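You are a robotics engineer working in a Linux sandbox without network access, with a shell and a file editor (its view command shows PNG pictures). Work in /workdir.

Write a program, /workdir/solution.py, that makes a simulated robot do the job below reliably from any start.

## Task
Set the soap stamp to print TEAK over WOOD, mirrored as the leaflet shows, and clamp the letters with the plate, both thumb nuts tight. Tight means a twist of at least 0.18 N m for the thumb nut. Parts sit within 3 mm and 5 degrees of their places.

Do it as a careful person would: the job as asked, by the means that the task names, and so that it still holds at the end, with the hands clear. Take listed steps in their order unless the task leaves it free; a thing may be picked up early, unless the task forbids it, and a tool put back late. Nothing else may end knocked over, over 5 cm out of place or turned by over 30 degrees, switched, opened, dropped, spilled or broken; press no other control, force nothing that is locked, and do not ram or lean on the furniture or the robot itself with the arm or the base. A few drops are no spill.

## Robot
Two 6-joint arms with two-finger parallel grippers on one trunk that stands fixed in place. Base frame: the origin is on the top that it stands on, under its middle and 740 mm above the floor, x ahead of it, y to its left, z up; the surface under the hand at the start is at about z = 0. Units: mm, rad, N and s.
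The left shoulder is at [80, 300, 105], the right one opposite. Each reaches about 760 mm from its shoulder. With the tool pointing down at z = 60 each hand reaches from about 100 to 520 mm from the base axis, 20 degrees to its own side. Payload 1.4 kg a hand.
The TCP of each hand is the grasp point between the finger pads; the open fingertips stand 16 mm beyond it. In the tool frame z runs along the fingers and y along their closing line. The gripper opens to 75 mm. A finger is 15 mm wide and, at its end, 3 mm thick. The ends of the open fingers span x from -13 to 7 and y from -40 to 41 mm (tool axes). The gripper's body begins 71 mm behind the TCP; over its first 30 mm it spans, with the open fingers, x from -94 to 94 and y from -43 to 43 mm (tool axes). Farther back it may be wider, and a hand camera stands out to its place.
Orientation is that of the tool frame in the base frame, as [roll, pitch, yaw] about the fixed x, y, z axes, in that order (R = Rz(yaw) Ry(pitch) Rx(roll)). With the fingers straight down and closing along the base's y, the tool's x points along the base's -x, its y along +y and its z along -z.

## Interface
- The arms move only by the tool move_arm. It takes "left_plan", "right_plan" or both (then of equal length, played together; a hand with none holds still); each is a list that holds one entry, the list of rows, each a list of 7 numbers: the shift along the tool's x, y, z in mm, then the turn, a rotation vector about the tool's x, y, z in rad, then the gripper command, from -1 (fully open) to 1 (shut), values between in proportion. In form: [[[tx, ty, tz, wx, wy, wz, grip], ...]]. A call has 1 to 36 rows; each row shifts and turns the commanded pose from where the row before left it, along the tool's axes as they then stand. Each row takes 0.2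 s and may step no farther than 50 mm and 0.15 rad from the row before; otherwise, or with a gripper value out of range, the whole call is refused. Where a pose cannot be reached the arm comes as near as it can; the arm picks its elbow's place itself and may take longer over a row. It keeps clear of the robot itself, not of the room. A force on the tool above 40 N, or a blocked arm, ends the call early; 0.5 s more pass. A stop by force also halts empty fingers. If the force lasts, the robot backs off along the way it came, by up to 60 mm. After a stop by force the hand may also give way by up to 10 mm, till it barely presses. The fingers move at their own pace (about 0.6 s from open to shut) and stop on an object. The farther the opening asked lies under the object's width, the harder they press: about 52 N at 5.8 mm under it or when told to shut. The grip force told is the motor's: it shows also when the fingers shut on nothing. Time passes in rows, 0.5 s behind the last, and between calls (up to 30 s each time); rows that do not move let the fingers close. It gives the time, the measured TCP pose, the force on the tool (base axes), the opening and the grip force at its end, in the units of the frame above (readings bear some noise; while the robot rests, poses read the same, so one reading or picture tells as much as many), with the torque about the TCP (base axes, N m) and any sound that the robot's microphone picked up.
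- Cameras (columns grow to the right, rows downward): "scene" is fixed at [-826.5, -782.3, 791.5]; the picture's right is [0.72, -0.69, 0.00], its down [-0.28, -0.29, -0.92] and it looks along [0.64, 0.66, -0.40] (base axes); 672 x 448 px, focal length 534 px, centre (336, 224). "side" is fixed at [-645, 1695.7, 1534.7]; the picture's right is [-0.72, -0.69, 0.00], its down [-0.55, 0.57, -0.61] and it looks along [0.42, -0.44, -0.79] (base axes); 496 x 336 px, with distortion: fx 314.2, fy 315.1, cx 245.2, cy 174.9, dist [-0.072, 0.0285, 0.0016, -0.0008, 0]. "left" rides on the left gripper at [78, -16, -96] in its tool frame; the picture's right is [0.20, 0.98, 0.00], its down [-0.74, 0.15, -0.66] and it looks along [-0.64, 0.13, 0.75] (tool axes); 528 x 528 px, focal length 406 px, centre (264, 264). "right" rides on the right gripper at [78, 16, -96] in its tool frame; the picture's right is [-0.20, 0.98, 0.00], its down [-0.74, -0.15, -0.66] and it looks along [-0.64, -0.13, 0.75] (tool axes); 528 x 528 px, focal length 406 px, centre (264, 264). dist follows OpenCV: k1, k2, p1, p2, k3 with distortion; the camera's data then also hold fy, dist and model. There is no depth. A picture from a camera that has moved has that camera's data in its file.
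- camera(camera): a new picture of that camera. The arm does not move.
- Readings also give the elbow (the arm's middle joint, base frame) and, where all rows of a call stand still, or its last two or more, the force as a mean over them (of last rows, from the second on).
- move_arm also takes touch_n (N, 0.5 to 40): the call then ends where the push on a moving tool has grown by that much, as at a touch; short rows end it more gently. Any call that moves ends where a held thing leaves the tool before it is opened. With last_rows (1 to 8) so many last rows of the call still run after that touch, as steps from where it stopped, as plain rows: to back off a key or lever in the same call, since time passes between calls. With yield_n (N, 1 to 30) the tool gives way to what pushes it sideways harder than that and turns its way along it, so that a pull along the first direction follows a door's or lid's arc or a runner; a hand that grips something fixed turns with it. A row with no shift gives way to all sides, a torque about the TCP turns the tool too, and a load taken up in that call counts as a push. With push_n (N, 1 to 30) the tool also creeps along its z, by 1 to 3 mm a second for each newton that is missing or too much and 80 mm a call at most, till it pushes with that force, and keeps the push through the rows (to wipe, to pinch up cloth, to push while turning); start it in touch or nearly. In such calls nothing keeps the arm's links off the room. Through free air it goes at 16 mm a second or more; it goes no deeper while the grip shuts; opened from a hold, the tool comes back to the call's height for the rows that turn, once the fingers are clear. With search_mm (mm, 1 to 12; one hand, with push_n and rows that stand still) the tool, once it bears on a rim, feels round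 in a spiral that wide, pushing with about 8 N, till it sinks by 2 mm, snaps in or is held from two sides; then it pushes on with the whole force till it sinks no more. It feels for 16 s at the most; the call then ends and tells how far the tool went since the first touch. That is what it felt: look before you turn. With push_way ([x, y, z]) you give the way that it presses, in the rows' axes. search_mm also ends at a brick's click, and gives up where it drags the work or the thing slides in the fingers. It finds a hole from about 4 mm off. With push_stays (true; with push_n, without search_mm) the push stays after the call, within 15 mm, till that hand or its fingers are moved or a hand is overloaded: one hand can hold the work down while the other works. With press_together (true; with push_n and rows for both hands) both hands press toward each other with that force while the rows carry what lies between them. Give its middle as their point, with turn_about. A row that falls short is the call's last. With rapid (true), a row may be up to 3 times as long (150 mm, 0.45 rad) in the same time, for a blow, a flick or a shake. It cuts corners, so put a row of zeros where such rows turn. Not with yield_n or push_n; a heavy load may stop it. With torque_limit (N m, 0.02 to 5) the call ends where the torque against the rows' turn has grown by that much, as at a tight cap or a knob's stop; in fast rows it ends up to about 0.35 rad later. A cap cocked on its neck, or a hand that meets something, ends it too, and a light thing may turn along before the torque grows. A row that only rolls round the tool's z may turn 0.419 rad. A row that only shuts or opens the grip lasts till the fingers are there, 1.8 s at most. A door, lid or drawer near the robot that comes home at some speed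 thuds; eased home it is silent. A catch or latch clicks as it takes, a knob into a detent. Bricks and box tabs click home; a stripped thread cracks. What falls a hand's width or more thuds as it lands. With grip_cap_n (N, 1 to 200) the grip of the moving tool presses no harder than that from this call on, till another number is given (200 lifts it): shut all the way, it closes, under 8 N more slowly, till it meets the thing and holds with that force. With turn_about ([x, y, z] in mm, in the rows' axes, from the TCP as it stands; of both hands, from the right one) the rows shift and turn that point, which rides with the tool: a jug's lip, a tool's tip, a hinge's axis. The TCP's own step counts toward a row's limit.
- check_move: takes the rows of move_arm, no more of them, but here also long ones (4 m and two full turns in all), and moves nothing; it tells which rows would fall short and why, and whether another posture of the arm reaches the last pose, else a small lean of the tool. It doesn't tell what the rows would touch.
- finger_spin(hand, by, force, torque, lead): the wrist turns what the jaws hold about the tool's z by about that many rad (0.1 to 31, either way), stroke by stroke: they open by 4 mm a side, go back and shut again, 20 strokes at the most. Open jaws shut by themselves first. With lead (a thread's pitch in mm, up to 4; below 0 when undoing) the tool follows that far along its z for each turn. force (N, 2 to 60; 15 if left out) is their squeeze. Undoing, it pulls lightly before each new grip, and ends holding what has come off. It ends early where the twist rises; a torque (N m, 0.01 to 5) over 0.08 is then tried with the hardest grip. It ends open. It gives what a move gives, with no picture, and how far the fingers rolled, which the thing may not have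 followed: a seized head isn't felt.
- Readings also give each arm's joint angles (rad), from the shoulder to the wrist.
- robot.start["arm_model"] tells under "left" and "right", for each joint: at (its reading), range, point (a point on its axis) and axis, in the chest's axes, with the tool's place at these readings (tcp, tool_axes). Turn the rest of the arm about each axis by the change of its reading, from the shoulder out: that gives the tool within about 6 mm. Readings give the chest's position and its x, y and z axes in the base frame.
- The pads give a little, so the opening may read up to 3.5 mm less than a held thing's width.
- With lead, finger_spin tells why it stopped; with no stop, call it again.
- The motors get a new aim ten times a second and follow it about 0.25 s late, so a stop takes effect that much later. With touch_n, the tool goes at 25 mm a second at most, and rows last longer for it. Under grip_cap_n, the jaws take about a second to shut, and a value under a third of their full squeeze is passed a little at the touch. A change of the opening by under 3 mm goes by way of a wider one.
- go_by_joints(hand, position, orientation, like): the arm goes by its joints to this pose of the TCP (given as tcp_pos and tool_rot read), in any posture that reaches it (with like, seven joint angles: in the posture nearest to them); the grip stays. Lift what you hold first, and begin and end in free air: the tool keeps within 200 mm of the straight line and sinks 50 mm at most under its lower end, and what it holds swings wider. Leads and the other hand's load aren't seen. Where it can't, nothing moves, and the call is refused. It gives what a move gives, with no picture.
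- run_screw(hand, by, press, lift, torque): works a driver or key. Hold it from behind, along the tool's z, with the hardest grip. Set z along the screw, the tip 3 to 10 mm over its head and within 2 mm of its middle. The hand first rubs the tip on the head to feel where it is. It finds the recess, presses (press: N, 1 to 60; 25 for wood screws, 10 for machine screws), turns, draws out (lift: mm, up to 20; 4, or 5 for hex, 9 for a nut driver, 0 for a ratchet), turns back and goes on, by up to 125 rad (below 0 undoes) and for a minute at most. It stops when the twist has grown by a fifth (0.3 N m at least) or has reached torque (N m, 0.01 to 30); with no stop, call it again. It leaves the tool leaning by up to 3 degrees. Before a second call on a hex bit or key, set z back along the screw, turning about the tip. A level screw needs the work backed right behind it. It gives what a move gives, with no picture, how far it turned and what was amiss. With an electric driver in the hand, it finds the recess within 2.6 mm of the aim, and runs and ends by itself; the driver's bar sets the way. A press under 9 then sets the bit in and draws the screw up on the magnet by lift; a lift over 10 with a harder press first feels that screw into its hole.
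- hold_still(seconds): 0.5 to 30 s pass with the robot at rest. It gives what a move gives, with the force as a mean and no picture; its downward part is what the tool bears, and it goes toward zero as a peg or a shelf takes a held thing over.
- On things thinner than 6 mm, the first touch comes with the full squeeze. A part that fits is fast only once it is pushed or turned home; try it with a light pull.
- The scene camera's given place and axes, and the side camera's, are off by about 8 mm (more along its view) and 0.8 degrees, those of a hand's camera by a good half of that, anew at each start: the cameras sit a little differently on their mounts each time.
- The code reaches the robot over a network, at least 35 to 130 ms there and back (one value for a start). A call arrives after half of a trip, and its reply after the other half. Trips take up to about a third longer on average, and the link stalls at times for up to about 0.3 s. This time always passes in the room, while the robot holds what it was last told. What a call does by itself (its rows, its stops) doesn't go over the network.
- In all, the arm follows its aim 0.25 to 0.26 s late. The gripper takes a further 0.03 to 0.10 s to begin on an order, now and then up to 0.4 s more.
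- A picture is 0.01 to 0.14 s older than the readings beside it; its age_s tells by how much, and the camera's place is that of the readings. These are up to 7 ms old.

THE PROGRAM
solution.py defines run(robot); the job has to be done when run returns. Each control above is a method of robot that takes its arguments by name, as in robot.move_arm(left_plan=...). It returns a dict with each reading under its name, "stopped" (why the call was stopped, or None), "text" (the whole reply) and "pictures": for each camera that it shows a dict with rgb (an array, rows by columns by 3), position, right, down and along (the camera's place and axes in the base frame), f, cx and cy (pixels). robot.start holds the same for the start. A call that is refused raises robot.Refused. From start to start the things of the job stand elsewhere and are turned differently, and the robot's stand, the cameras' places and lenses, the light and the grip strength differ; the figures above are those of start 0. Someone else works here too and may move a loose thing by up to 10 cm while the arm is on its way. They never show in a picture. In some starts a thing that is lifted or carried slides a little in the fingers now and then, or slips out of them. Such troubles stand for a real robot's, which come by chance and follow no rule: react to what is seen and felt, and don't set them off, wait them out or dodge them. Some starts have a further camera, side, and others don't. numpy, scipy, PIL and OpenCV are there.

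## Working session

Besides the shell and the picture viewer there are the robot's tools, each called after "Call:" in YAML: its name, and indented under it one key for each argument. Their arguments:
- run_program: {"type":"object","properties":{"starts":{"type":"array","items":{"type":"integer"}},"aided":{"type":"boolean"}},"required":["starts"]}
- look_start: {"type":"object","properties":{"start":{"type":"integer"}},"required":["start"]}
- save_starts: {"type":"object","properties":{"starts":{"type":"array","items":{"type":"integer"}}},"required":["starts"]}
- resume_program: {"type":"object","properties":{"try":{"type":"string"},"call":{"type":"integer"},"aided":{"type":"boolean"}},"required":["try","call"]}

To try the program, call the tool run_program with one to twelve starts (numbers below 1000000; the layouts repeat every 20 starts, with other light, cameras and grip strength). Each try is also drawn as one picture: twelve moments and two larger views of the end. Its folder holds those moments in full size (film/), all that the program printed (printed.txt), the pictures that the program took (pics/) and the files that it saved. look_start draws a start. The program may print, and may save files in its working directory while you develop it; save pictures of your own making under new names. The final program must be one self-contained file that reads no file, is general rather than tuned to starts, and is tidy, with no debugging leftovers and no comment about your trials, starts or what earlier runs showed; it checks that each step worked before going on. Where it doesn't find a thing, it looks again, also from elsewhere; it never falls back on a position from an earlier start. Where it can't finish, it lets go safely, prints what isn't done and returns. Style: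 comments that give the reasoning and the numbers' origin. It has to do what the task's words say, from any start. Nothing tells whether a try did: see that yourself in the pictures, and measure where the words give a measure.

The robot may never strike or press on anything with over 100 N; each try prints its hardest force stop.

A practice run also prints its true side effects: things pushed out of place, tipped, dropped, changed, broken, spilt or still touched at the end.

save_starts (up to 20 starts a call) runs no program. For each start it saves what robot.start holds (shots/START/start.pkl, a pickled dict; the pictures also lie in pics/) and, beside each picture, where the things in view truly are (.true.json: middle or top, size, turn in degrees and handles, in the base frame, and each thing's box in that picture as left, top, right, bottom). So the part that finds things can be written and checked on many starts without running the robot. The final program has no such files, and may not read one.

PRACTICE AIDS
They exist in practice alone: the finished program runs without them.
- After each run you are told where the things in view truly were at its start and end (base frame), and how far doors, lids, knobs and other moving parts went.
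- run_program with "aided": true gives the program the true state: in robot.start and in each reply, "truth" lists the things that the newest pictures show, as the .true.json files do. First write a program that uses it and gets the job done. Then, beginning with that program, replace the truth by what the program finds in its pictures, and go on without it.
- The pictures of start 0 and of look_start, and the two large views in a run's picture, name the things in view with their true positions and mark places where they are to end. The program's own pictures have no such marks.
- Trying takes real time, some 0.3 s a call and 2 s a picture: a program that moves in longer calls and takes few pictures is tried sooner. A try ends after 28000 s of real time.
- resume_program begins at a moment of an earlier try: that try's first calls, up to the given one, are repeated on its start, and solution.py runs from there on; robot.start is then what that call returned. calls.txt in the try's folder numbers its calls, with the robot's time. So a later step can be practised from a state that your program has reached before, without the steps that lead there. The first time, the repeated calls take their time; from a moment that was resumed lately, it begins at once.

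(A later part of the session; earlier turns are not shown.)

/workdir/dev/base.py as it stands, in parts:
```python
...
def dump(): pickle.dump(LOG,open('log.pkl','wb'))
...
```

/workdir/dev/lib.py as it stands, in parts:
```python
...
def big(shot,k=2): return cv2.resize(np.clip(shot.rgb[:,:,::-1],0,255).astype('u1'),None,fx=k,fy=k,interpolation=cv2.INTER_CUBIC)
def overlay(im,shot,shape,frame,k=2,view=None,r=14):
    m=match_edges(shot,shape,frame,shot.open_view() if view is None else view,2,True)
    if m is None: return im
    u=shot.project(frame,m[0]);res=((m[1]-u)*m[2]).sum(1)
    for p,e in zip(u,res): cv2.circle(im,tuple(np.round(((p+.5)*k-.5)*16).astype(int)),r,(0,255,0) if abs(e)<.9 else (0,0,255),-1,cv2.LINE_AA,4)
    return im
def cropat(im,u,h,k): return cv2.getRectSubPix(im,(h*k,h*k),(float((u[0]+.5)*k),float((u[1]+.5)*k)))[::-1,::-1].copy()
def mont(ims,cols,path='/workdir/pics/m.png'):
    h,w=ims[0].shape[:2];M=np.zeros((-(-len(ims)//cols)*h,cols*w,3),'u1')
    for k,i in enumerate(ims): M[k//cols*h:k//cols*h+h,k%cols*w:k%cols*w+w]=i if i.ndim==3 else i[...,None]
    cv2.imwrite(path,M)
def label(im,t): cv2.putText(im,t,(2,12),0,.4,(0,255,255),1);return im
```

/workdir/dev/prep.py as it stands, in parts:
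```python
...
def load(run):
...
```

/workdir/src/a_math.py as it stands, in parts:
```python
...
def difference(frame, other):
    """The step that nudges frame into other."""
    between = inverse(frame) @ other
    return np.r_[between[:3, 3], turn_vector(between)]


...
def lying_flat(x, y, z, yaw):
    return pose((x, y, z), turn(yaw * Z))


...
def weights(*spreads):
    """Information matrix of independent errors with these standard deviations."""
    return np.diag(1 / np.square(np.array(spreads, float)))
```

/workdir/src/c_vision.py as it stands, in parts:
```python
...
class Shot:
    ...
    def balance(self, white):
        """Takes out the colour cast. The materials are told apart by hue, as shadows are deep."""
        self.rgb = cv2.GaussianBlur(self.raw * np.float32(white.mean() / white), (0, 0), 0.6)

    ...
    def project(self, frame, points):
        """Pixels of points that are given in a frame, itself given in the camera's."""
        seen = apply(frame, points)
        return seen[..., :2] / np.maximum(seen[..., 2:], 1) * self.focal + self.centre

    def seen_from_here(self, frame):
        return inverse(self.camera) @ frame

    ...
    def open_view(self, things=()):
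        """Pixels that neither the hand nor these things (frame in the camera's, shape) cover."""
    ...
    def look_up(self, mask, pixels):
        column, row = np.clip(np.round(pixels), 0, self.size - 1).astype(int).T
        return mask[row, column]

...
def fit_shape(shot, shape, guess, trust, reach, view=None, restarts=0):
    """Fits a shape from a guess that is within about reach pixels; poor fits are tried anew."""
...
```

```bash
cd /workdir; cat src/c_vision.py src/d_kin.py
```

```text
# ----------------------------------------------------------------------------------------------
# Pictures
# ----------------------------------------------------------------------------------------------

# The left hand is the mirror image of the right one.
HANDED = {"left": -1, "right": 1}
MOUNT = {side: pose((78.3, 16.2 * sign, -96.2), Rotation.from_matrix(
    [[-0.2029 * sign, -0.7384, -0.6432], [0.9792, -0.1528 * sign, -0.1335 * sign],
     [0.0, -0.6569, 0.7540]]).as_matrix()) for side, sign in HANDED.items()}
FULL_OPENING = 75.0

# The outline of a finger as the hand's camera sees it, as (tool x, outwards from the pad, tool z):
# tip, outside of the tip, knee, root, and both ends of the pad's far edge. First the finger on
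# the camera's side, then the other.
FINGER_OUTLINES = np.array([
    [(5.1, 0, 16), (6.5, 1.8, 13.9), (6.5, 6.6, -13.1), (6.6, 19.9, -45.1), (-15.5, 0, 14.3), (-41.9, 0, -37.6)],
    [(5.0, 0, 16), (7.4, 1.3, 13.2), (7.5, 5.9, -13.7), (8.0, 18.7, -45.5), (-8.7, 0, 13.2), (-45.0, 0, -36.8)]])
# Cross-sections of a finger: tool z, far edge, near edge, thickness.
FINGER_SECTIONS = np.array([(16, -7, 5.5, 1.5), (13, -9.5, 7, 2.2), (-13, -28, 7, 6.6),
                            (-45, -51, 7.5, 20), (-71, -69, 7.5, 22)])


def finger_corners(opening, sign, sections):
    return np.array([(x, sign * (opening / 2 + outwards), z) for z, far, near, thick in sections
                     for x in (far, near) for outwards in (0, thick)])


class Shot:
    """One picture of a hand camera, with where that camera stood."""

    def __init__(self, picture, side, opening, white):
        self.side, self.opening = side, opening
        self.focal = picture["f"]
        self.centre = np.array([picture["cx"], picture["cy"]]) - 0.5     # pixels count from 0
        axes = np.array([picture["right"], picture["down"], picture["along"]]).T
        self.reading = pose(picture["position"], Rotation.from_matrix(axes).as_matrix())
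        self.camera = self.reading              # in the base frame; calibration improves on it
        self.hand = inverse(MOUNT[side])        # the tool's frame in the camera's
        self.raw = np.asarray(picture["rgb"])
        self.size = np.array(self.raw.shape[1::-1])
        self.balance(white)

    def balance(self, white):
        """Takes out the colour cast. The materials are told apart by hue, as shadows are deep."""
        self.rgb = cv2.GaussianBlur(self.raw * np.float32(white.mean() / white), (0, 0), 0.6)

    def channel(self, colour, rgb=None):
        red, green, blue = np.moveaxis(self.rgb if rgb is None else rgb, -1, 0)
        excess = {"blue": lambda: blue - red,
                  "red": lambda: red - np.maximum(green, blue),
                  "steel": lambda: red + blue - 2 * green,
                  # Wood is as yellow as brass, but redder.
                  "brass": lambda: np.minimum(red, green) - blue - 0.5 * np.maximum(red - green, 0)}
        return excess[colour]() / (red + green + blue + 15)

    def project(self, frame, points):
        """Pixels of points that are given in a frame, itself given in the camera's."""
        seen = apply(frame, points)
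        return seen[..., :2] / np.maximum(seen[..., 2:], 1) * self.focal + self.centre

    def seen_from_here(self, frame):
        return inverse(self.camera) @ frame

    def pixel_of(self, point):
        return self.project(inverse(self.camera), point)

    def point_at(self, pixels, height):
        """Where the rays through these pixels come down to that height."""
        flat = (np.asarray(pixels, float) - self.centre) / self.focal
        rays = np.concatenate([flat, np.ones_like(flat[..., :1])], -1) @ self.camera[:3, :3].T
        return self.camera[:3, 3] + rays * (height - self.camera[2, 3]) / np.minimum(rays[..., 2:], -1e-3)

    def paint(self, mask, frame, solids, value=1, corner=(0, 0)):
        for solid in solids:
            if apply(frame, solid)[:, 2].min() > 5:
                pixels = np.round((self.project(frame, solid) - corner) * 16).astype(np.int32)
                cv2.fillConvexPoly(mask, cv2.convexHull(pixels), value, shift=4)
        return mask

    def blank(self):
        return np.zeros(self.raw.shape[:2], np.uint8)

    def finger_mask(self):
        solids = [finger_corners(self.opening, sign, FINGER_SECTIONS[i:i + 2])
                  for sign in (-1, 1) for i in range(len(FINGER_SECTIONS) - 1)]
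        return self.paint(self.blank(), self.hand, solids)

    def open_view(self, things=()):
        """Pixels that neither the hand nor these things (frame in the camera's, shape) cover."""
        mask = self.finger_mask()
        self.paint(mask, self.hand, [np.array(list(itertools.product((-50, 9), (-70, 70), (-56, -110))), float)])
        for frame, shape in things:
            self.paint(mask, frame, shape.solids)
        mask[:2] = mask[-2:] = mask[:, :2] = mask[:, -2:] = 1
        return cv2.dilate(mask, np.ones((5, 5), np.uint8)) == 0

    def look_up(self, mask, pixels):
        column, row = np.clip(np.round(pixels), 0, self.size - 1).astype(int).T
        return mask[row, column]

    def across(self, pixels, normals, offsets):
        """Colours along each normal, averaged over a little of the edge."""
        along = np.c_[normals[:, 1], -normals[:, 0]]
        total = 0
        for aside in (-1.2, 0, 1.2):
            at = np.float32((pixels + aside * along)[:, None] + offsets[:, None] * normals[:, None])
            total = total + cv2.remap(self.rgb, at[..., 0], at[..., 1], cv2.INTER_LINEAR,
                                      borderMode=cv2.BORDER_REPLICATE)
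        return total / 3

    def normals(self, frame, points, directions, outwards):
        pixels = self.project(frame, points)
        along = unit(self.project(frame, points + 0.1 * directions) - pixels)
        normals = np.c_[-along[:, 1], along[:, 0]]
        leaving = ((self.project(frame, points + 0.1 * outwards) - pixels) * normals).sum(1)
        return pixels, normals * np.where(leaving < 0, -1, 1)[:, None]


def strongest(evidence, sharpness, offsets, reach):
    """For each row, the offset of the best peak of evidence, set finely by the peak of sharpness."""
    peaks = np.zeros(evidence.shape, bool)
    peaks[:, 2:-2] = (evidence[:, 2:-2] >= evidence[:, 1:-3]) & (evidence[:, 2:-2] > evidence[:, 3:-1])
    worth = np.where(peaks & (evidence > 1), np.sqrt(np.abs(evidence)), 0) * np.exp(-0.5 * (offsets / reach) ** 2)
    close = np.abs(np.arange(len(offsets)) - worth.argmax(1)[:, None]) <= 2
    best = np.clip(np.where(close, sharpness, -np.inf).argmax(1), 1, len(offsets) - 2)
    before, at, after = (sharpness[np.arange(len(best)), best + i] for i in (-1, 0, 1))
    fine = np.clip(0.25 * (before - after) / np.minimum(before - 2 * at + after, -1e-6), -0.25, 0.25)
    return offsets[best] + fine, worth.max(1) > 0


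def match_edges(shot, shape, frame, view, reach, folds):
    """Finds the shape's visible edges within reach pixels of where the frame puts them."""
    points, directions, face, other, kind = np.split(shape.edges, [3, 6, 9, 12], axis=1)
    eye = inverse(frame)[:3, 3]
    facing, other_facing = ((unit(eye - points) * normal).sum(1) for normal in (face, other))
    rim = kind[:, 0] == RIM
    outline = (facing * other_facing < 0) & (~rim | (facing > 0) & (shape.colour != "blue"))
    fold = (facing > 0.06) & (other_facing > 0.06)
    outwards = np.where(outline[:, None], face + other, other)
    if len(shape.solids) > 1:       # an outline in front of the part itself has no change of hue
        on_itself = outline & shape.meets(eye, points + 0.4 * outwards, beyond=True)
        hidden = shape.meets(eye, points)
        outline, fold = outline & ~on_itself & ~hidden, fold & ~hidden
    wanted = (outline & (folds | ~rim) | fold & folds) & shot.look_up(view, shot.project(frame, points))
    if wanted.sum() < 8:
        return None
    points, outline, rim = points[wanted], outline[wanted, None], rim[wanted, None]
    pixels, normals = shot.normals(frame, points, directions[wanted], outwards[wanted])
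    offsets = np.arange(-reach - 2, reach + 2.01, 0.5)
    colours = shot.across(pixels, normals, offsets)
    hue = shot.channel(shape.colour, colours)
    change = colours[:, 2:] - colours[:, :-2]
    brightness = colours.mean(2)[:, 1:-1] + 12
    # The wall of an opening is darker than the face round it. 1 is what stands out of the grain.
    sharpness = np.where(rim, -change.mean(2), np.linalg.norm(change, axis=2) / np.sqrt(3))
    evidence = np.where(outline & ~rim, (hue[:, :-2] - hue[:, 2:]) / 0.02, sharpness / brightness / 0.04)
    found_at, found = strongest(evidence, sharpness, offsets[1:-1], reach)
    return points[found], (pixels + normals * found_at[:, None])[found], normals[found], len(points)


class Fit:
    """A frame in the camera's frame, with how well the picture bears it out."""

    def __init__(self, frame, information, matched, expected):
        self.frame, self.information, self.matched = frame, information, matched
        self.share = matched / max(expected, 1)


def align(shot, matcher, frame, guess, trust, stages):
    """Moves the frame till its edges lie on those that the matcher finds, drawn towards the guess."""
    for reach, folds in stages:
        matches = matcher(frame, reach, folds)
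        if matches is None or len(matches[0]) < 6:
            return Fit(guess, np.zeros((6, 6)), 0, 1)
        points, pixels, normals, expected = matches
        spread = max(0.5, reach / 4)
        for _ in range(3):
            misses = ((pixels - shot.project(frame, points)) * normals).sum(1)
            seen = apply(frame, points)
            slope = np.c_[normals, -(normals * seen[:, :2]).sum(1) / seen[:, 2]] * shot.focal / seen[:, 2:]
            slope = slope @ frame[:3, :3]
            slopes = np.c_[slope, np.cross(points, slope)]
            # Neighbours on an edge err alike, so each counts for a quarter; outliers for less.
            weight = 0.25 / (spread ** 2 + misses ** 2)
            information = (slopes.T * weight) @ slopes
            frame = nudged(frame, np.linalg.solve(
                information + trust, slopes.T @ (weight * misses) + trust @ difference(frame, guess)))
    return Fit(frame, information, int((np.abs(misses) < 0.9).sum()), expected)


def fit_shape(shot, shape, guess, trust, reach, view=None, restarts=0):
    """Fits a shape from a guess that is within about reach pixels; poor fits are tried anew."""
    view = shot.open_view() if view is None else view

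    def matcher(frame, within, folds):
        return match_edges(shot, shape, frame, view, within, folds)

    coarse = [(r, False) for r in (35, 25, 14, 8, 5) if r <= reach]
    fine = [(3, True), (2, True), (2, True)]
    best = align(shot, matcher, guess, guess, trust, coarse + [(4, True)] * (reach >= 4) + fine)
    scatter = np.linalg.cholesky(np.linalg.inv(trust + weights(2, 2, 1.5, *[1.5 / np.ptp(shape.corners)] * 3)))
    dice = np.random.default_rng(0)
    for _ in range(restarts):
        if best.share > 0.85:
            break
        again = align(shot, matcher, nudged(best.frame, scatter @ dice.normal(size=6)), guess, trust,
                      [(7, True), (5, True)] + fine)
        best = again if again.matched > best.matched else best
    return best


def fit_fingers(shots):
    """The tool's frame in the camera's, from the outline of the open fingers in these shots."""
    first = shots[0]
    rows = []
    for outline, sign in zip(FINGER_OUTLINES, HANDED[first.side] * np.array([1, -1])):
        corners = (outline + (0, first.opening / 2, 0)) * (1, sign, 1)
        lines = [(0, 1, 2, Z), (1, 2, 8, Y), (2, 3, 8, Y), (4, 5, 12, -X - Y)]
        for start, end, count, outwards in lines + [(0, 4, 3, Z - Y)] * int(sign != HANDED[first.side]):
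            along = corners[end] - corners[start]
            for share in (np.arange(count) + 1) / (count + 1) * (0.65 if end == 3 else 1):
                rows.append(np.r_[corners[start] + share * along, unit(along), outwards * (1, sign, 1)])
    points, directions, outwards = np.split(np.array(rows), 3, axis=1)

    def matcher(frame, reach, _):
        # The fingers are darker than the ground, and they alone stand still from shot to shot.
        pixels, normals = first.normals(frame, points, directions, outwards)
        offsets = np.arange(-reach - 2, reach + 2.01, 0.5)
        grey = np.percentile([shot.across(pixels, normals, offsets).mean(2) for shot in shots], 70, axis=0)
        rise = grey[:, 2:] - grey[:, :-2]
        found_at, found = strongest(rise / 3, rise, offsets[1:-1], reach)
        return points[found], (pixels + normals * found_at[:, None])[found], normals[found], len(points)

    # The mount is off by about 5 mm but only 0.3 degrees an axis.
    guess = inverse(MOUNT[first.side])
    return align(first, matcher, guess, guess, weights(6, 6, 8, 0.002, 0.002, 0.002),
                 [(reach, False) for reach in (50, 35, 20, 10, 5, 3, 2)])


# ----------------------------------------------------------------------------------------------
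# The arms' geometry, from robot.start["arm_model"] taken back to zero angles
# ----------------------------------------------------------------------------------------------

BASE = {side: np.array([60.0, -300.0 * sign, 105.0]) for side, sign in HANDED.items()}
SHOULDER, UPPER_ARM, FOREARM, WRIST_DROP = 20.0, 264.0, np.array([245.0, 0, 60.0]), 74.0
WRIST_TO_TCP = np.array([44.0, 0, 166.3])
LOWEST = np.array([-2.583, -1.536, 0.035, -1.536, 0.035, -2.059])
HIGHEST = np.array([3.019, 2.059, 3.054, 1.536, 3.107, 2.059])
DOWN = np.diag([-1.0, 1.0, -1.0])       # fingers down, the camera looking along the base's x


def forward(side, joints):
    sign = HANDED[side]
    swing, shoulder, elbow, bend, lean, roll = joints
    pitch = turn((shoulder + elbow + bend - np.pi) * Y)
    wrist = (SHOULDER * X + turn(shoulder * Y) @ (UPPER_ARM * Z)
             + turn((shoulder + elbow - np.pi / 2) * Y) @ FOREARM - pitch @ (WRIST_DROP * Z))
    tool = pitch @ turn(-sign * (lean - np.pi / 2) * X) @ turn(-sign * roll * Z) @ DOWN
    return pose(BASE[side], turn(sign * swing * Z)) @ pose(wrist + tool @ WRIST_TO_TCP, tool)


def backward(side, tool):
    """Joint angles for a tool pose, or for an array of them; NaN where it is out of reach."""
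    sign = HANDED[side]
    wrist = tool[..., :3, 3] - tool[..., :3, :3] @ WRIST_TO_TCP - BASE[side]
    swing = np.arctan2(wrist[..., 1], wrist[..., 0])
    axes = tool[..., :3, :3] @ DOWN
    cos, sin = np.cos(swing)[..., None], np.sin(swing)[..., None]
    ahead, across = cos * axes[..., 0, :] + sin * axes[..., 1, :], cos * axes[..., 1, :] - sin * axes[..., 0, :]
    pitch = np.arctan2(ahead[..., 2], axes[..., 2, 2])
    lean, roll = -np.arcsin(np.clip(across[..., 2], -1, 1)), np.arctan2(across[..., 0], across[..., 1])
    out = np.hypot(wrist[..., 0], wrist[..., 1]) - SHOULDER + WRIST_DROP * np.sin(pitch)
    up = wrist[..., 2] + WRIST_DROP * np.cos(pitch)
    span, forearm = np.hypot(out, up), norm(FOREARM)
    with np.errstate(invalid="ignore"):
        shoulder = np.arctan2(out, up) - np.arccos((UPPER_ARM ** 2 + span ** 2 - forearm ** 2) / (2 * UPPER_ARM * span))
        elbow = (np.arccos((span ** 2 - UPPER_ARM ** 2 - forearm ** 2) / (2 * UPPER_ARM * forearm))
                 + np.arctan2(FOREARM[2], FOREARM[0]))
    return np.stack([sign * swing, shoulder, elbow, pitch + np.pi - shoulder - elbow,
                     np.pi / 2 - sign * lean, -sign * roll], -1)
```

```bash
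cd /workdir; cat dev/lib.py dev/prep.py dev/base.py dev/e3.py; cat t.py
```

```text
import glob,pickle,time,sys
for _f in sorted(glob.glob('/workdir/src/[a-z]_*.py')): exec(compile(open(_f).read(),_f,'exec'))
np.set_printoptions(precision=2,suppress=True,linewidth=170)
def big(shot,k=2): return cv2.resize(np.clip(shot.rgb[:,:,::-1],0,255).astype('u1'),None,fx=k,fy=k,interpolation=cv2.INTER_CUBIC)
def overlay(im,shot,shape,frame,k=2,view=None,r=14):
    m=match_edges(shot,shape,frame,shot.open_view() if view is None else view,2,True)
    if m is None: return im
    u=shot.project(frame,m[0]);res=((m[1]-u)*m[2]).sum(1)
    for p,e in zip(u,res): cv2.circle(im,tuple(np.round(((p+.5)*k-.5)*16).astype(int)),r,(0,255,0) if abs(e)<.9 else (0,0,255),-1,cv2.LINE_AA,4)
    return im
def cropat(im,u,h,k): return cv2.getRectSubPix(im,(h*k,h*k),(float((u[0]+.5)*k),float((u[1]+.5)*k)))[::-1,::-1].copy()
def mont(ims,cols,path='/workdir/pics/m.png'):
    h,w=ims[0].shape[:2];M=np.zeros((-(-len(ims)//cols)*h,cols*w,3),'u1')
    for k,i in enumerate(ims): M[k//cols*h:k//cols*h+h,k%cols*w:k%cols*w+w]=i if i.ndim==3 else i[...,None]
    cv2.imwrite(path,M)
def label(im,t): cv2.putText(im,t,(2,12),0,.4,(0,255,255),1);return im
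exec(open('/workdir/dev/lib.py').read())
# calibrate dataset runs offline and store camera poses
def load(run):
    L=pickle.load(open(f'runs/006_start{run}/log.pkl','rb'));out=[]
    t=[t for t in L[0]['truth'] if t['name']=='type holder'][0];H=lying_flat(*t['centre'][:2],HOLDER_TOP,t['yaw']*DEG)
    for side in('right','left'):
        Ls=[l for l in L if l['side']==side and l['tag'] not in('step','rep')]
        S=[Shot(l['cam'],side,l['w'],np.ones(3)) for l in Ls];f=fit_fingers([s for s in S if s.opening>74][:4])
        for s in S: s.hand=f.frame
        white=np.median([s.raw[cv2.erode(s.finger_mask(),np.ones((9,9)))>0].mean(0) for s in S[:12]],0)
        fits=[]
        for s,l in zip(S,Ls):
            s.balance(white);s.truth=l['truth'];s.tag=l['tag'];s.camera=s.reading@inverse(MOUNT[side])@inverse(f.frame);s.q=backward(side,s.reading@inverse(MOUNT[side]))
            T0=s.seen_from_here(H);u=s.project(T0,np.zeros(3))
            if 0<T0[2,3]<380 and 0<u[0]<528 and 0<u[1]<400:
                r=fit_shape(s,HOLDER,T0,weights(12,12,8,.04,.04,.07),35,restarts=12)
                if r.share>.7 and r.matched>70: fits.append((s,r))
        def cam(s,x): return nudged(forward(side,s.q+x[:6]),x[6:12])@inverse(f.frame)
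        Ws=[np.linalg.cholesky(np.linalg.inv(np.linalg.inv(r.information+1e-6*np.eye(6))+np.diag([.5,.5,.5,.003,.003,.003])**2)).T for s,r in fits]
        res=lambda x:[difference(r.frame,inverse(cam(s,x))@H) for s,r in fits]
        sol=least_squares(lambda x:np.r_[np.concatenate([W@d for W,d in zip(Ws,res(x))]),x[:6]/.04,x[6:9]/1.5,x[9:]/.005],np.zeros(12),loss='soft_l1',x_scale='jac');r=np.array(res(sol.x))
        print(run,side,'%.2f'%f.share,white,len(fits),'rms',np.sqrt((r[:,:3]**2).mean(0)),np.sqrt((r[:,3:]**2).mean(0))/DEG,sol.x[:6]/DEG,sol.x[6:9],sol.x[9:]/DEG)
        for s in S: s.camera=cam(s,sol.x);s.holder=H;s.white=white;del s.rgb
        out+=S
    return out
pickle.dump({r:load(r) for r in('0','3','8','10')},open('dev/data.pkl','wb'))
import numpy as np, cv2, pickle, time
from scipy.spatial.transform import Rotation as Rot
np.set_printoptions(precision=2,suppress=True,linewidth=160)
def rpy(a): return Rot.from_euler('xyz',a).as_matrix()
def rv(v): return Rot.from_rotvec(v).as_matrix()
def lg(R): return Rot.from_matrix(R).as_rotvec()
def Rz(a): return rv([0,0,a])
def Ry(a): return rv([0,a,0])
def Rx(a): return rv([a,0,0])
DOWN=np.diag([-1.,1,-1])
D=np.radians
class Arm:
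    def __init__(s,robot,side):
        s.r=robot;s.side=side;s.g=-1.;s.up(robot.start);s.cp,s.cR=s.p.copy(),s.R.copy()
    def up(s,o):
        s.o=o;s.p=np.array(o[s.side+'_tcp_pos']);s.R=rpy(o[s.side+'_tool_rot']);s.f=np.array(o[s.side+'_ft_force']);s.w=o[s.side+'_width'];s.q=np.array(o[s.side+'_joint angles'])
    def rows(s,p,R,g,step=30,astep=0.13,n=1):
        n=max(n,int(np.ceil(np.linalg.norm(p-s.cp)/step)),int(np.ceil(np.linalg.norm(lg(s.cR.T@R))/astep)))
        w=lg(s.cR.T@R)/n;d=(p-s.cp)/n;Rc=s.cR.copy();out=[]
        for i in range(n):
            out.append([*map(float,Rc.T@d),*map(float,w),float(g)]);Rc=Rc@rv(w)
        return out
    def go(s,p,R=None,g=None,step=30,n=1,**k):
        p=np.array(p,float);R=s.cR if R is None else R
        if g is not None: s.g=g
        rows=s.rows(p,R,s.g,step,n=n)
        for i in range(0,len(rows),36):
            o=s.r.move_arm(**{s.side+'_plan':[rows[i:i+36]]},**k)
        s.up(o);s.cp,s.cR=p,R
        print(s.side,'t',o['time'],'cmd',p,'err',s.p-p,np.degrees(lg(s.R@R.T)),'f',s.f,'w',s.w,'stop',o['stopped'],list(o.get('pictures',{}).keys()))
        return o
    def pic(s):
        o=s.r.camera(camera=s.side);return o['pictures'][s.side]
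QLO=np.array([-2.583,-1.536,0.035,-1.536,0.035,-2.059]);QHI=np.array([3.019,2.059,3.054,1.536,3.107,2.059])
SG={'left':-1.,'right':1.}
def fk(side,q):
    s=SG[side];Y=Rz(s*q[0])
    p=np.array([20.,0,0])+Ry(q[1])@[0,0,264.]+Ry(q[1]+q[2]-np.pi/2)@[245.,0,60]
    P=Ry(q[1]+q[2]+q[3]-np.pi);p=p+P@[0,0,-74.]
    R=P@Rx(-s*(q[4]-np.pi/2))@Rz(-s*q[5])@DOWN
    return np.array([60,-300*s,105.])+Y@(p+R@[44.,0,166.3]),Y@R
def ik(side,p,R):
    s=SG[side];W=np.array(p)-R@[44.,0,166.3]-[60,-300*s,105.]
    yaw=np.arctan2(W[1],W[0]);M=Rz(-yaw)@R@DOWN
    a,b,c=Rot.from_matrix(M).as_euler('YXZ')
    x=np.hypot(W[0],W[1])-20+74*np.sin(a);z=W[2]+74*np.cos(a)
    l1,l2=264.,np.hypot(245,60);d=np.hypot(x,z)
    if d>l1+l2-1: return None
    q1=np.arctan2(x,z)-np.arccos(np.clip((l1*l1+d*d-l2*l2)/(2*l1*d),-1,1))
    q2=np.pi-np.arccos(np.clip((l1*l1+l2*l2-d*d)/(2*l1*l2),-1,1))+np.arctan2(60,245)
    return np.array([s*yaw,q1,q2,a+np.pi-q1-q2,np.pi/2-s*b,-s*c])
def margin(side,p,R):
    q=ik(side,p,R)
    return -1 if q is None else min((q-QLO).min(),(QHI-q).min())
CAMP={'left':np.array([78.,-16,-96]),'right':np.array([78.,16,-96])}
CAMR={'left':np.array([0.2033,-0.738,-0.6434,0.9791,0.1533,0.1336,0,-0.657,0.7538]).reshape(3,3),'right':np.array([-0.2033,-0.738,-0.6434,0.9791,-0.1533,-0.1336,0,-0.657,0.7538]).reshape(3,3)}
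LOG=[]
def snap(a,tag=''):
    o=a.r.camera(camera=a.side);c=o['pictures'][a.side]
    LOG.append(dict(side=a.side,tag=tag,cam=c,q=a.q[[0,1,3,4,5,6]],p=a.p,R=a.R,w=a.w,f=a.f,cp=a.cp,cR=a.cR,truth=o.get('truth')))
def dump(): pickle.dump(LOG,open('log.pkl','wb'))
def jgo(a,p,R,g=None):
    p=np.array(p,float)
    if margin(a.side,p,R)<0.03: print('unreachable',p);return False
    if g is not None: a.g=g
    q0=ik(a.side,a.cp,a.cR);q1=ik(a.side,p,R)
    n=int(np.abs(q1-q0).max()/0.08)+1;rows=[]
    for i in range(1,n+1):
        pi,Ri=fk(a.side,q0+(q1-q0)*i/n)
        rows+=a.rows(pi,Ri,a.g,45,0.145);a.cp,a.cR=pi,Ri
    rows+=[[0,0,0,0,0,0,a.g]]*2
    for i in range(0,len(rows),36):
        o=a.r.move_arm(**{a.side+'_plan':[rows[i:i+36]]})
    a.up(o)
    print(a.side,'t',o['time'],'cmd',p,'err',a.p-p,np.degrees(lg(a.R@R.T)),'f',a.f,'w',a.w,'stop',o['stopped'],'out of reach' in o['text'])
    return True
def view(a,t,yaw,tilt,dist,ang=25,side=0,g=None,tag=''):
    R=Rz(D(yaw))@Ry(D(-tilt))@Rx(D(side))@DOWN
    p=np.array(t)-R@(CAMP[a.side]+dist*np.array([-np.sin(D(ang)),0,np.cos(D(ang))]))
    if p[2]<70: print('low',p);return
    if jgo(a,p,R,g): snap(a,tag)
import sys,io
def run(robot):
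    real=sys.stdout;sys.stdout=open('out.txt','w');t0=time.time()
    R=Arm(robot,'right');L=Arm(robot,'left')
    T={t['name']:t for t in robot.start['truth']};H=np.array(T['type holder']['centre']);hy=T['type holder']['yaw']+90
    rng=np.random.default_rng(int(robot.start['left_tcp_pos'][2]*10))
    for a in(R,L):
        s=SG[a.side];B=np.array([60,-300*s,0])
        def ring(az,r,z,tilt,g=1):
            Y=Rz(D(az*s));return jgo(a,B+Y@[r,0,z],Y@Ry(D(-tilt))@DOWN,g)
        snap(a,'open')
        for az in(-25,0,25,50,75): ring(az,240,160,0);snap(a,'s1')
        for az in(75,30,-15): ring(az,120,140,0);snap(a,'s0')
        for az in(-20,5,30): ring(az,310,195,15);snap(a,'s2')
        c=[]
        while len(c)<13:
            yaw=rng.uniform(-120,120)+40*s;Rr=Rz(D(yaw))@Ry(D(-rng.uniform(-25,30)))@Rx(D(rng.uniform(-20,20)))@DOWN
            ang=rng.uniform(18,30);p=H-Rr@(CAMP[a.side]+rng.uniform(170,260)*np.array([-np.sin(D(ang)),0,np.cos(D(ang))]))
            if p[2]>90 and margin(a.side,p,Rr)>0.05 and np.linalg.norm(p[:2]-H[:2])<90 and (p[:2]-H[:2])@Rz(D(hy))[:2,0]<30: c.append((ik(a.side,p,Rr)[5],p,Rr))
            if rng.random()<2e-5: break
        c.sort(key=lambda v:v[0])
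        for _,p,Rr in c: jgo(a,p,Rr,-1);snap(a,'holder')
        if c:
            _,p,Rr=c[len(c)//2]
            for d in([15,15,15],[-15,-15,-10]):
                jgo(a,p+d,Rr);jgo(a,p,Rr);snap(a,'rep')
            if a is R:
              for k in(1,2,3,4,3,2,1): a.go(p+[0,.5*k,0],n=3);snap(a,'step')
        ring(0,240,160,0)
    dump();sys.stdout=real;print(time.time()-t0)
import json,glob,pickle
for s in range(20):
    th={}
    L=[]
    for f in glob.glob(f'shots/{s}/pics/*.true.json'):
        for t in json.load(open(f))['things']:
            th[(t['name'],tuple(t['centre']))]=t
    print('---',s, [f.split('_')[1] for f in glob.glob(f'shots/{s}/pics/*.png')])
    for k,t in sorted(th.items()):
        print('  ',t['name'],t['centre'],t['size'],t['yaw'],t['tilt'],{k:v for k,v in t.items() if k not in('name','centre','size','yaw','tilt','box','foot_top_z')} or '')
```

View /workdir/start0/pics/000_scene.png

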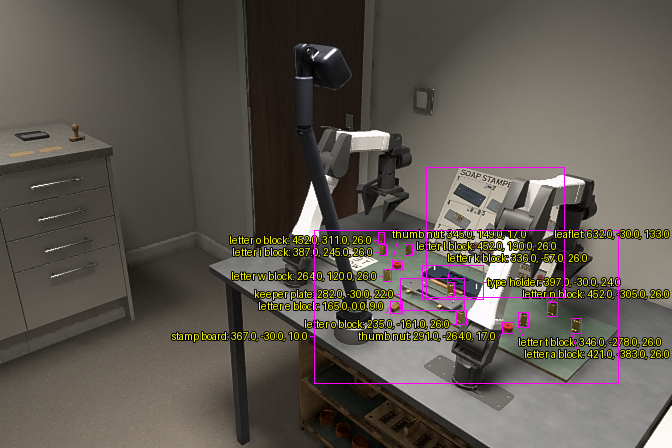

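```bash
cd /workdir; python3 t.py | head -40; cat > dev/show.py <<'E'
exec(open('/workdir/dev/lib.py').read())
D=pickle.load(open('dev/data.pkl','rb'))
S=D[sys.argv[1]]
ims=[]
for i,s in enumerate(S):
    if s.tag in sys.argv[2].split(','):
        s.balance(s.white);ims.append(label(big(s,1)[::-1,::-1].copy(),f'{i} {s.side} {s.tag}'))
ims=[cv2.resize(i,(396,396),interpolation=cv2.INTER_AREA) for i in ims]
mont(ims[:20],4)
E
python3 dev/show.py 0 s1,s0
```

```text
--- 0 ['scene.png', 'left.png', 'right.png', 'side.png']
   keeper plate [282.0, -30.0, 22.0] [180.0, 58.0, 5.0] -90.0 0 
   leaflet [632.0, -30.0, 133.0] [420.0, 193.0, 265.0] -90.0 0 
   letter a block [421.0, -383.0, 26.0] [15.0, 20.0, 34.0] -78.0 0 
   letter e block [165.0, 0.0, 9.0] [15.0, 20.0, 34.0] -94.0 97 
   letter i block [387.0, 245.0, 26.0] [15.0, 20.0, 34.0] 90.0 0 
   letter k block [336.0, -57.0, 26.0] [15.0, 20.0, 34.0] -48.0 0 
   letter l block [452.0, 190.0, 26.0] [15.0, 20.0, 34.0] -90.0 0 
   letter n block [452.0, -305.0, 26.0] [15.0, 20.0, 34.0] -90.0 0 
   letter o block [235.0, -161.0, 26.0] [15.0, 20.0, 34.0] 84.0 0 
   letter o block [452.0, 311.0, 26.0] [15.0, 20.0, 34.0] 144.0 0 
   letter t block [346.0, -278.0, 26.0] [15.0, 20.0, 34.0] 33.0 0 
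   letter w block [264.0, 120.0, 26.0] [15.0, 20.0, 34.0] 81.0 0 
   stamp board [367.0, -30.0, 10.0] [850.0, 300.0, 19.0] -90.0 0 
   thumb nut [291.0, -264.0, 17.0] [28.0, 28.0, 16.0] -5.0 0 
   thumb nut [345.0, 149.0, 17.0] [28.0, 28.0, 16.0] -12.0 0 
   type holder [397.0, -30.0, 24.0] [184.0, 72.0, 30.0] -90.0 0 
--- 1 ['scene.png', 'left.png', 'right.png', 'side.png']
   keeper plate [282.0, 70.0, 22.0] [180.0, 58.0, 5.0] -90.0 0 
   letter a block [263.0, -164.0, 26.0] [15.0, 20.0, 34.0] -3.0 0 
   letter d block [511.0, -143.0, 26.0] [15.0, 20.0, 34.0] 102.0 0 
   letter e block [295.0, 322.0, 26.0] [15.0, 20.0, 34.0] -4.0 0 
   letter i block [387.0, 345.0, 26.0] [15.0, 20.0, 34.0] 90.0 0 
   letter k block [465.0, 237.0, 26.0] [15.0, 20.0, 34.0] 164.0 0 
   letter l block [452.0, 290.0, 26.0] [15.0, 20.0, 34.0] -90.0 0 
   letter n block [452.0, -205.0, 26.0] [15.0, 20.0, 34.0] -90.0 0 
   letter o block [247.0, 190.0, 26.0] [15.0, 20.0, 34.0] -82.0 0 
   letter o block [611.0, -193.0, 17.0] [15.0, 20.0, 34.0] 101.0 0 
   letter t block [356.0, -193.0, 26.0] [15.0, 20.0, 34.0] 103.0 0 
   letter w block [258.0, 265.0, 26.0] [15.0, 20.0, 34.0] -19.0 0 
   stamp board [367.0, 70.0, 10.0] [850.0, 300.0, 19.0] -90.0 0 
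   thumb nut [344.0, 302.0, 17.0] [28.0, 28.0, 16.0] -29.0 0 
   thumb nut [426.0, -294.0, 17.0] [28.0, 28.0, 16.0] 138.0 0 
   type holder [397.0, 70.0, 24.0] [184.0, 72.0, 30.0] -90.0 0 
--- 2 ['scene.png', 'left.png', 'right.png', 'side.png']
   keeper plate [282.0, -80.0, 22.0] [180.0, 58.0, 5.0] -90.0 0 
   letter a block [410.0, -375.0, 26.0] [15.0, 20.0, 34.0] -125.0 0 
   letter d block [185.0, -133.0, 17.0] [15.0, 20.0, 34.0] 130.0 0 
   letter e block [558.0, 252.0, 8.0] [15.0, 20.0, 34.0] -179.0 90 
   letter i block [387.0, 195.0, 26.0] [15.0, 20.0, 34.0] 90.0 0 Traceback (most recent call last):
  File "/workdir/t.py", line 10, in <module>
    print('  ',t['name'],t['centre'],t['size'],t['yaw'],t['tilt'],{k:v for k,v in t.items() if k not in('name','centre','size','yaw','tilt','box','foot_top_z')} or '')
    ~~~~~^^^^^^^^^^^^^^^^^^^^^^^^^^^^^^^^^^^^^^^^^^^^^^^^^^^^^^^^^^^^^^^^^^^^^^^^^^^^^^^^^^^^^^^^^^^^^^^^^^^^^^^^^^^^^^^^^^^^^^^^^^^^^^^^^^^^^^^^^^^^^^^^^^^^^^^^^^^^^^
BrokenPipeError: [Errno 32] Broken pipe
```

View /workdir/pics/m.png

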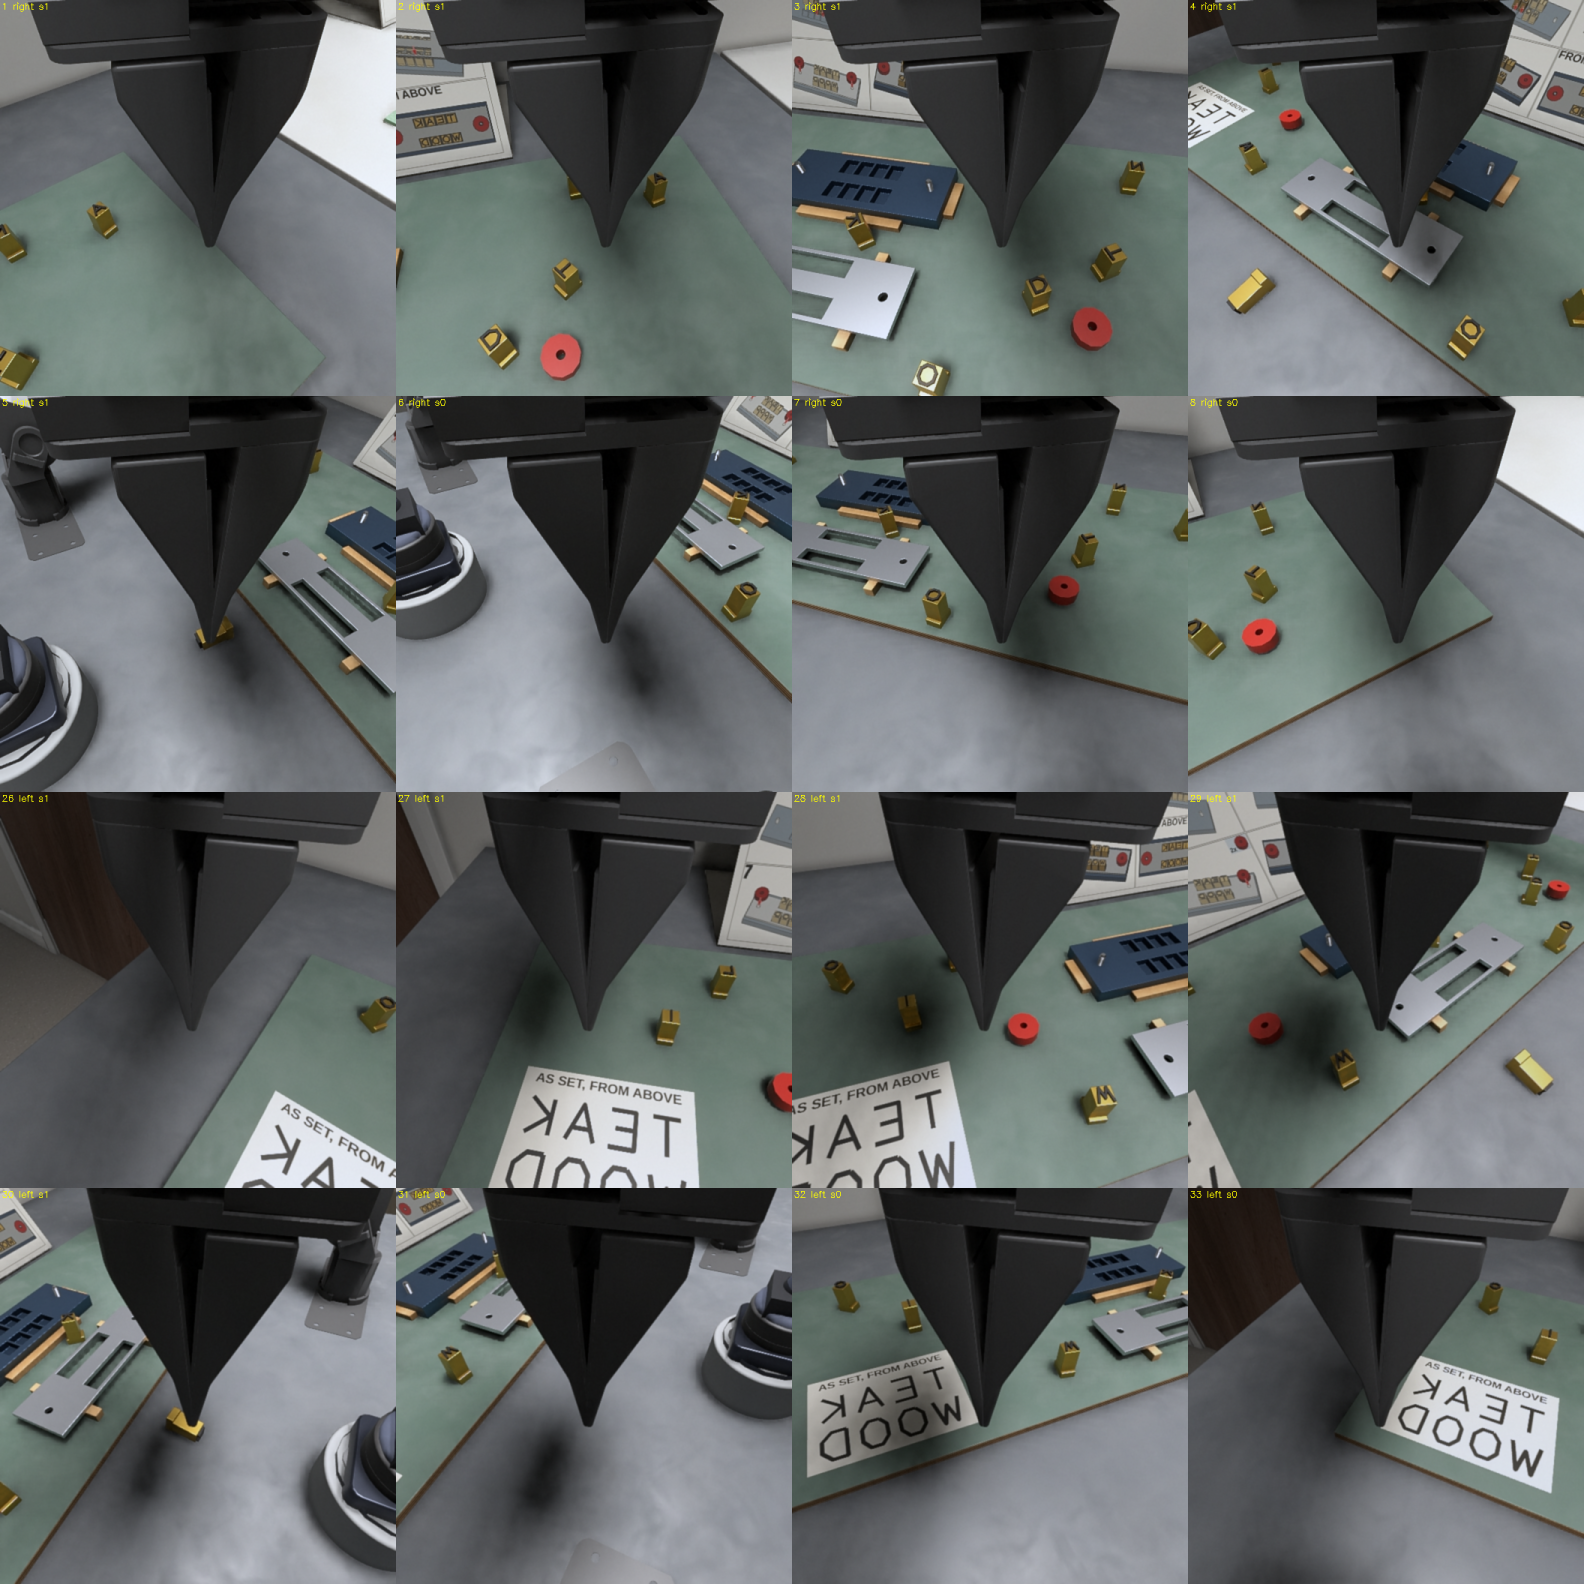

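```bash
cd /workdir; cat > dev/b1.py <<'E'
exec(open('/workdir/dev/lib.py').read())
D=pickle.load(open('dev/data.pkl','rb'))
out=[];ims=[]
for run,S in D.items():
    for i,s in enumerate(S):
        if run=='10' and s.side=='left' or not s.truth: continue
        s.balance(s.white);view=s.open_view()
        for t in s.truth:
            if 'block' not in t['name'] or t['tilt']>3: continue
            c=t['centre'];W=lying_flat(c[0],c[1],c[2]-17,t['yaw']*DEG);T=s.seen_from_here(W)
            u=s.project(T,BLOCK.corners)
            if T[2,3]<50 or T[2,3]>260 or u.min()<4 or u.max()>523 or not s.look_up(view,u).all(): continue
            r=fit_shape(s,BLOCK,T,weights(4,4,1,.01,.01,.05),14,view,restarts=4)
            d=difference(T,r.frame)
            out.append((run,i,t['name'][7],r,d))
            if len(ims)<48: ims.append(label(cropat(overlay(big(s,3),s,BLOCK,r.frame,3),s.project(r.frame,BLOCK.middle),80,3),f"{t['name'][7]} {r.share:.2f} {T[2,3]:.0f}"))
        del s.rgb
print(len(out));sh=np.array([o[3].share for o in out]);d=np.array([o[4] for o in out]);print(np.percentile(sh,[5,25,50,75]),d[sh>.7].mean(0),d[sh>.7].std(0))
mont(ims[:36],6);pickle.dump(out,open('dev/bf.pkl','wb'))
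E
time python3 dev/b1.py
```

```text
66
[0.57 0.65 0.74 0.8 ] [ 0.9   0.19 -1.11  0.   -0.   -0.  ] [2.48 2.15 0.41 0.01 0.01 0.02]
real	0m3.239s
user	0m3.362s
sys	0m0.092s
```

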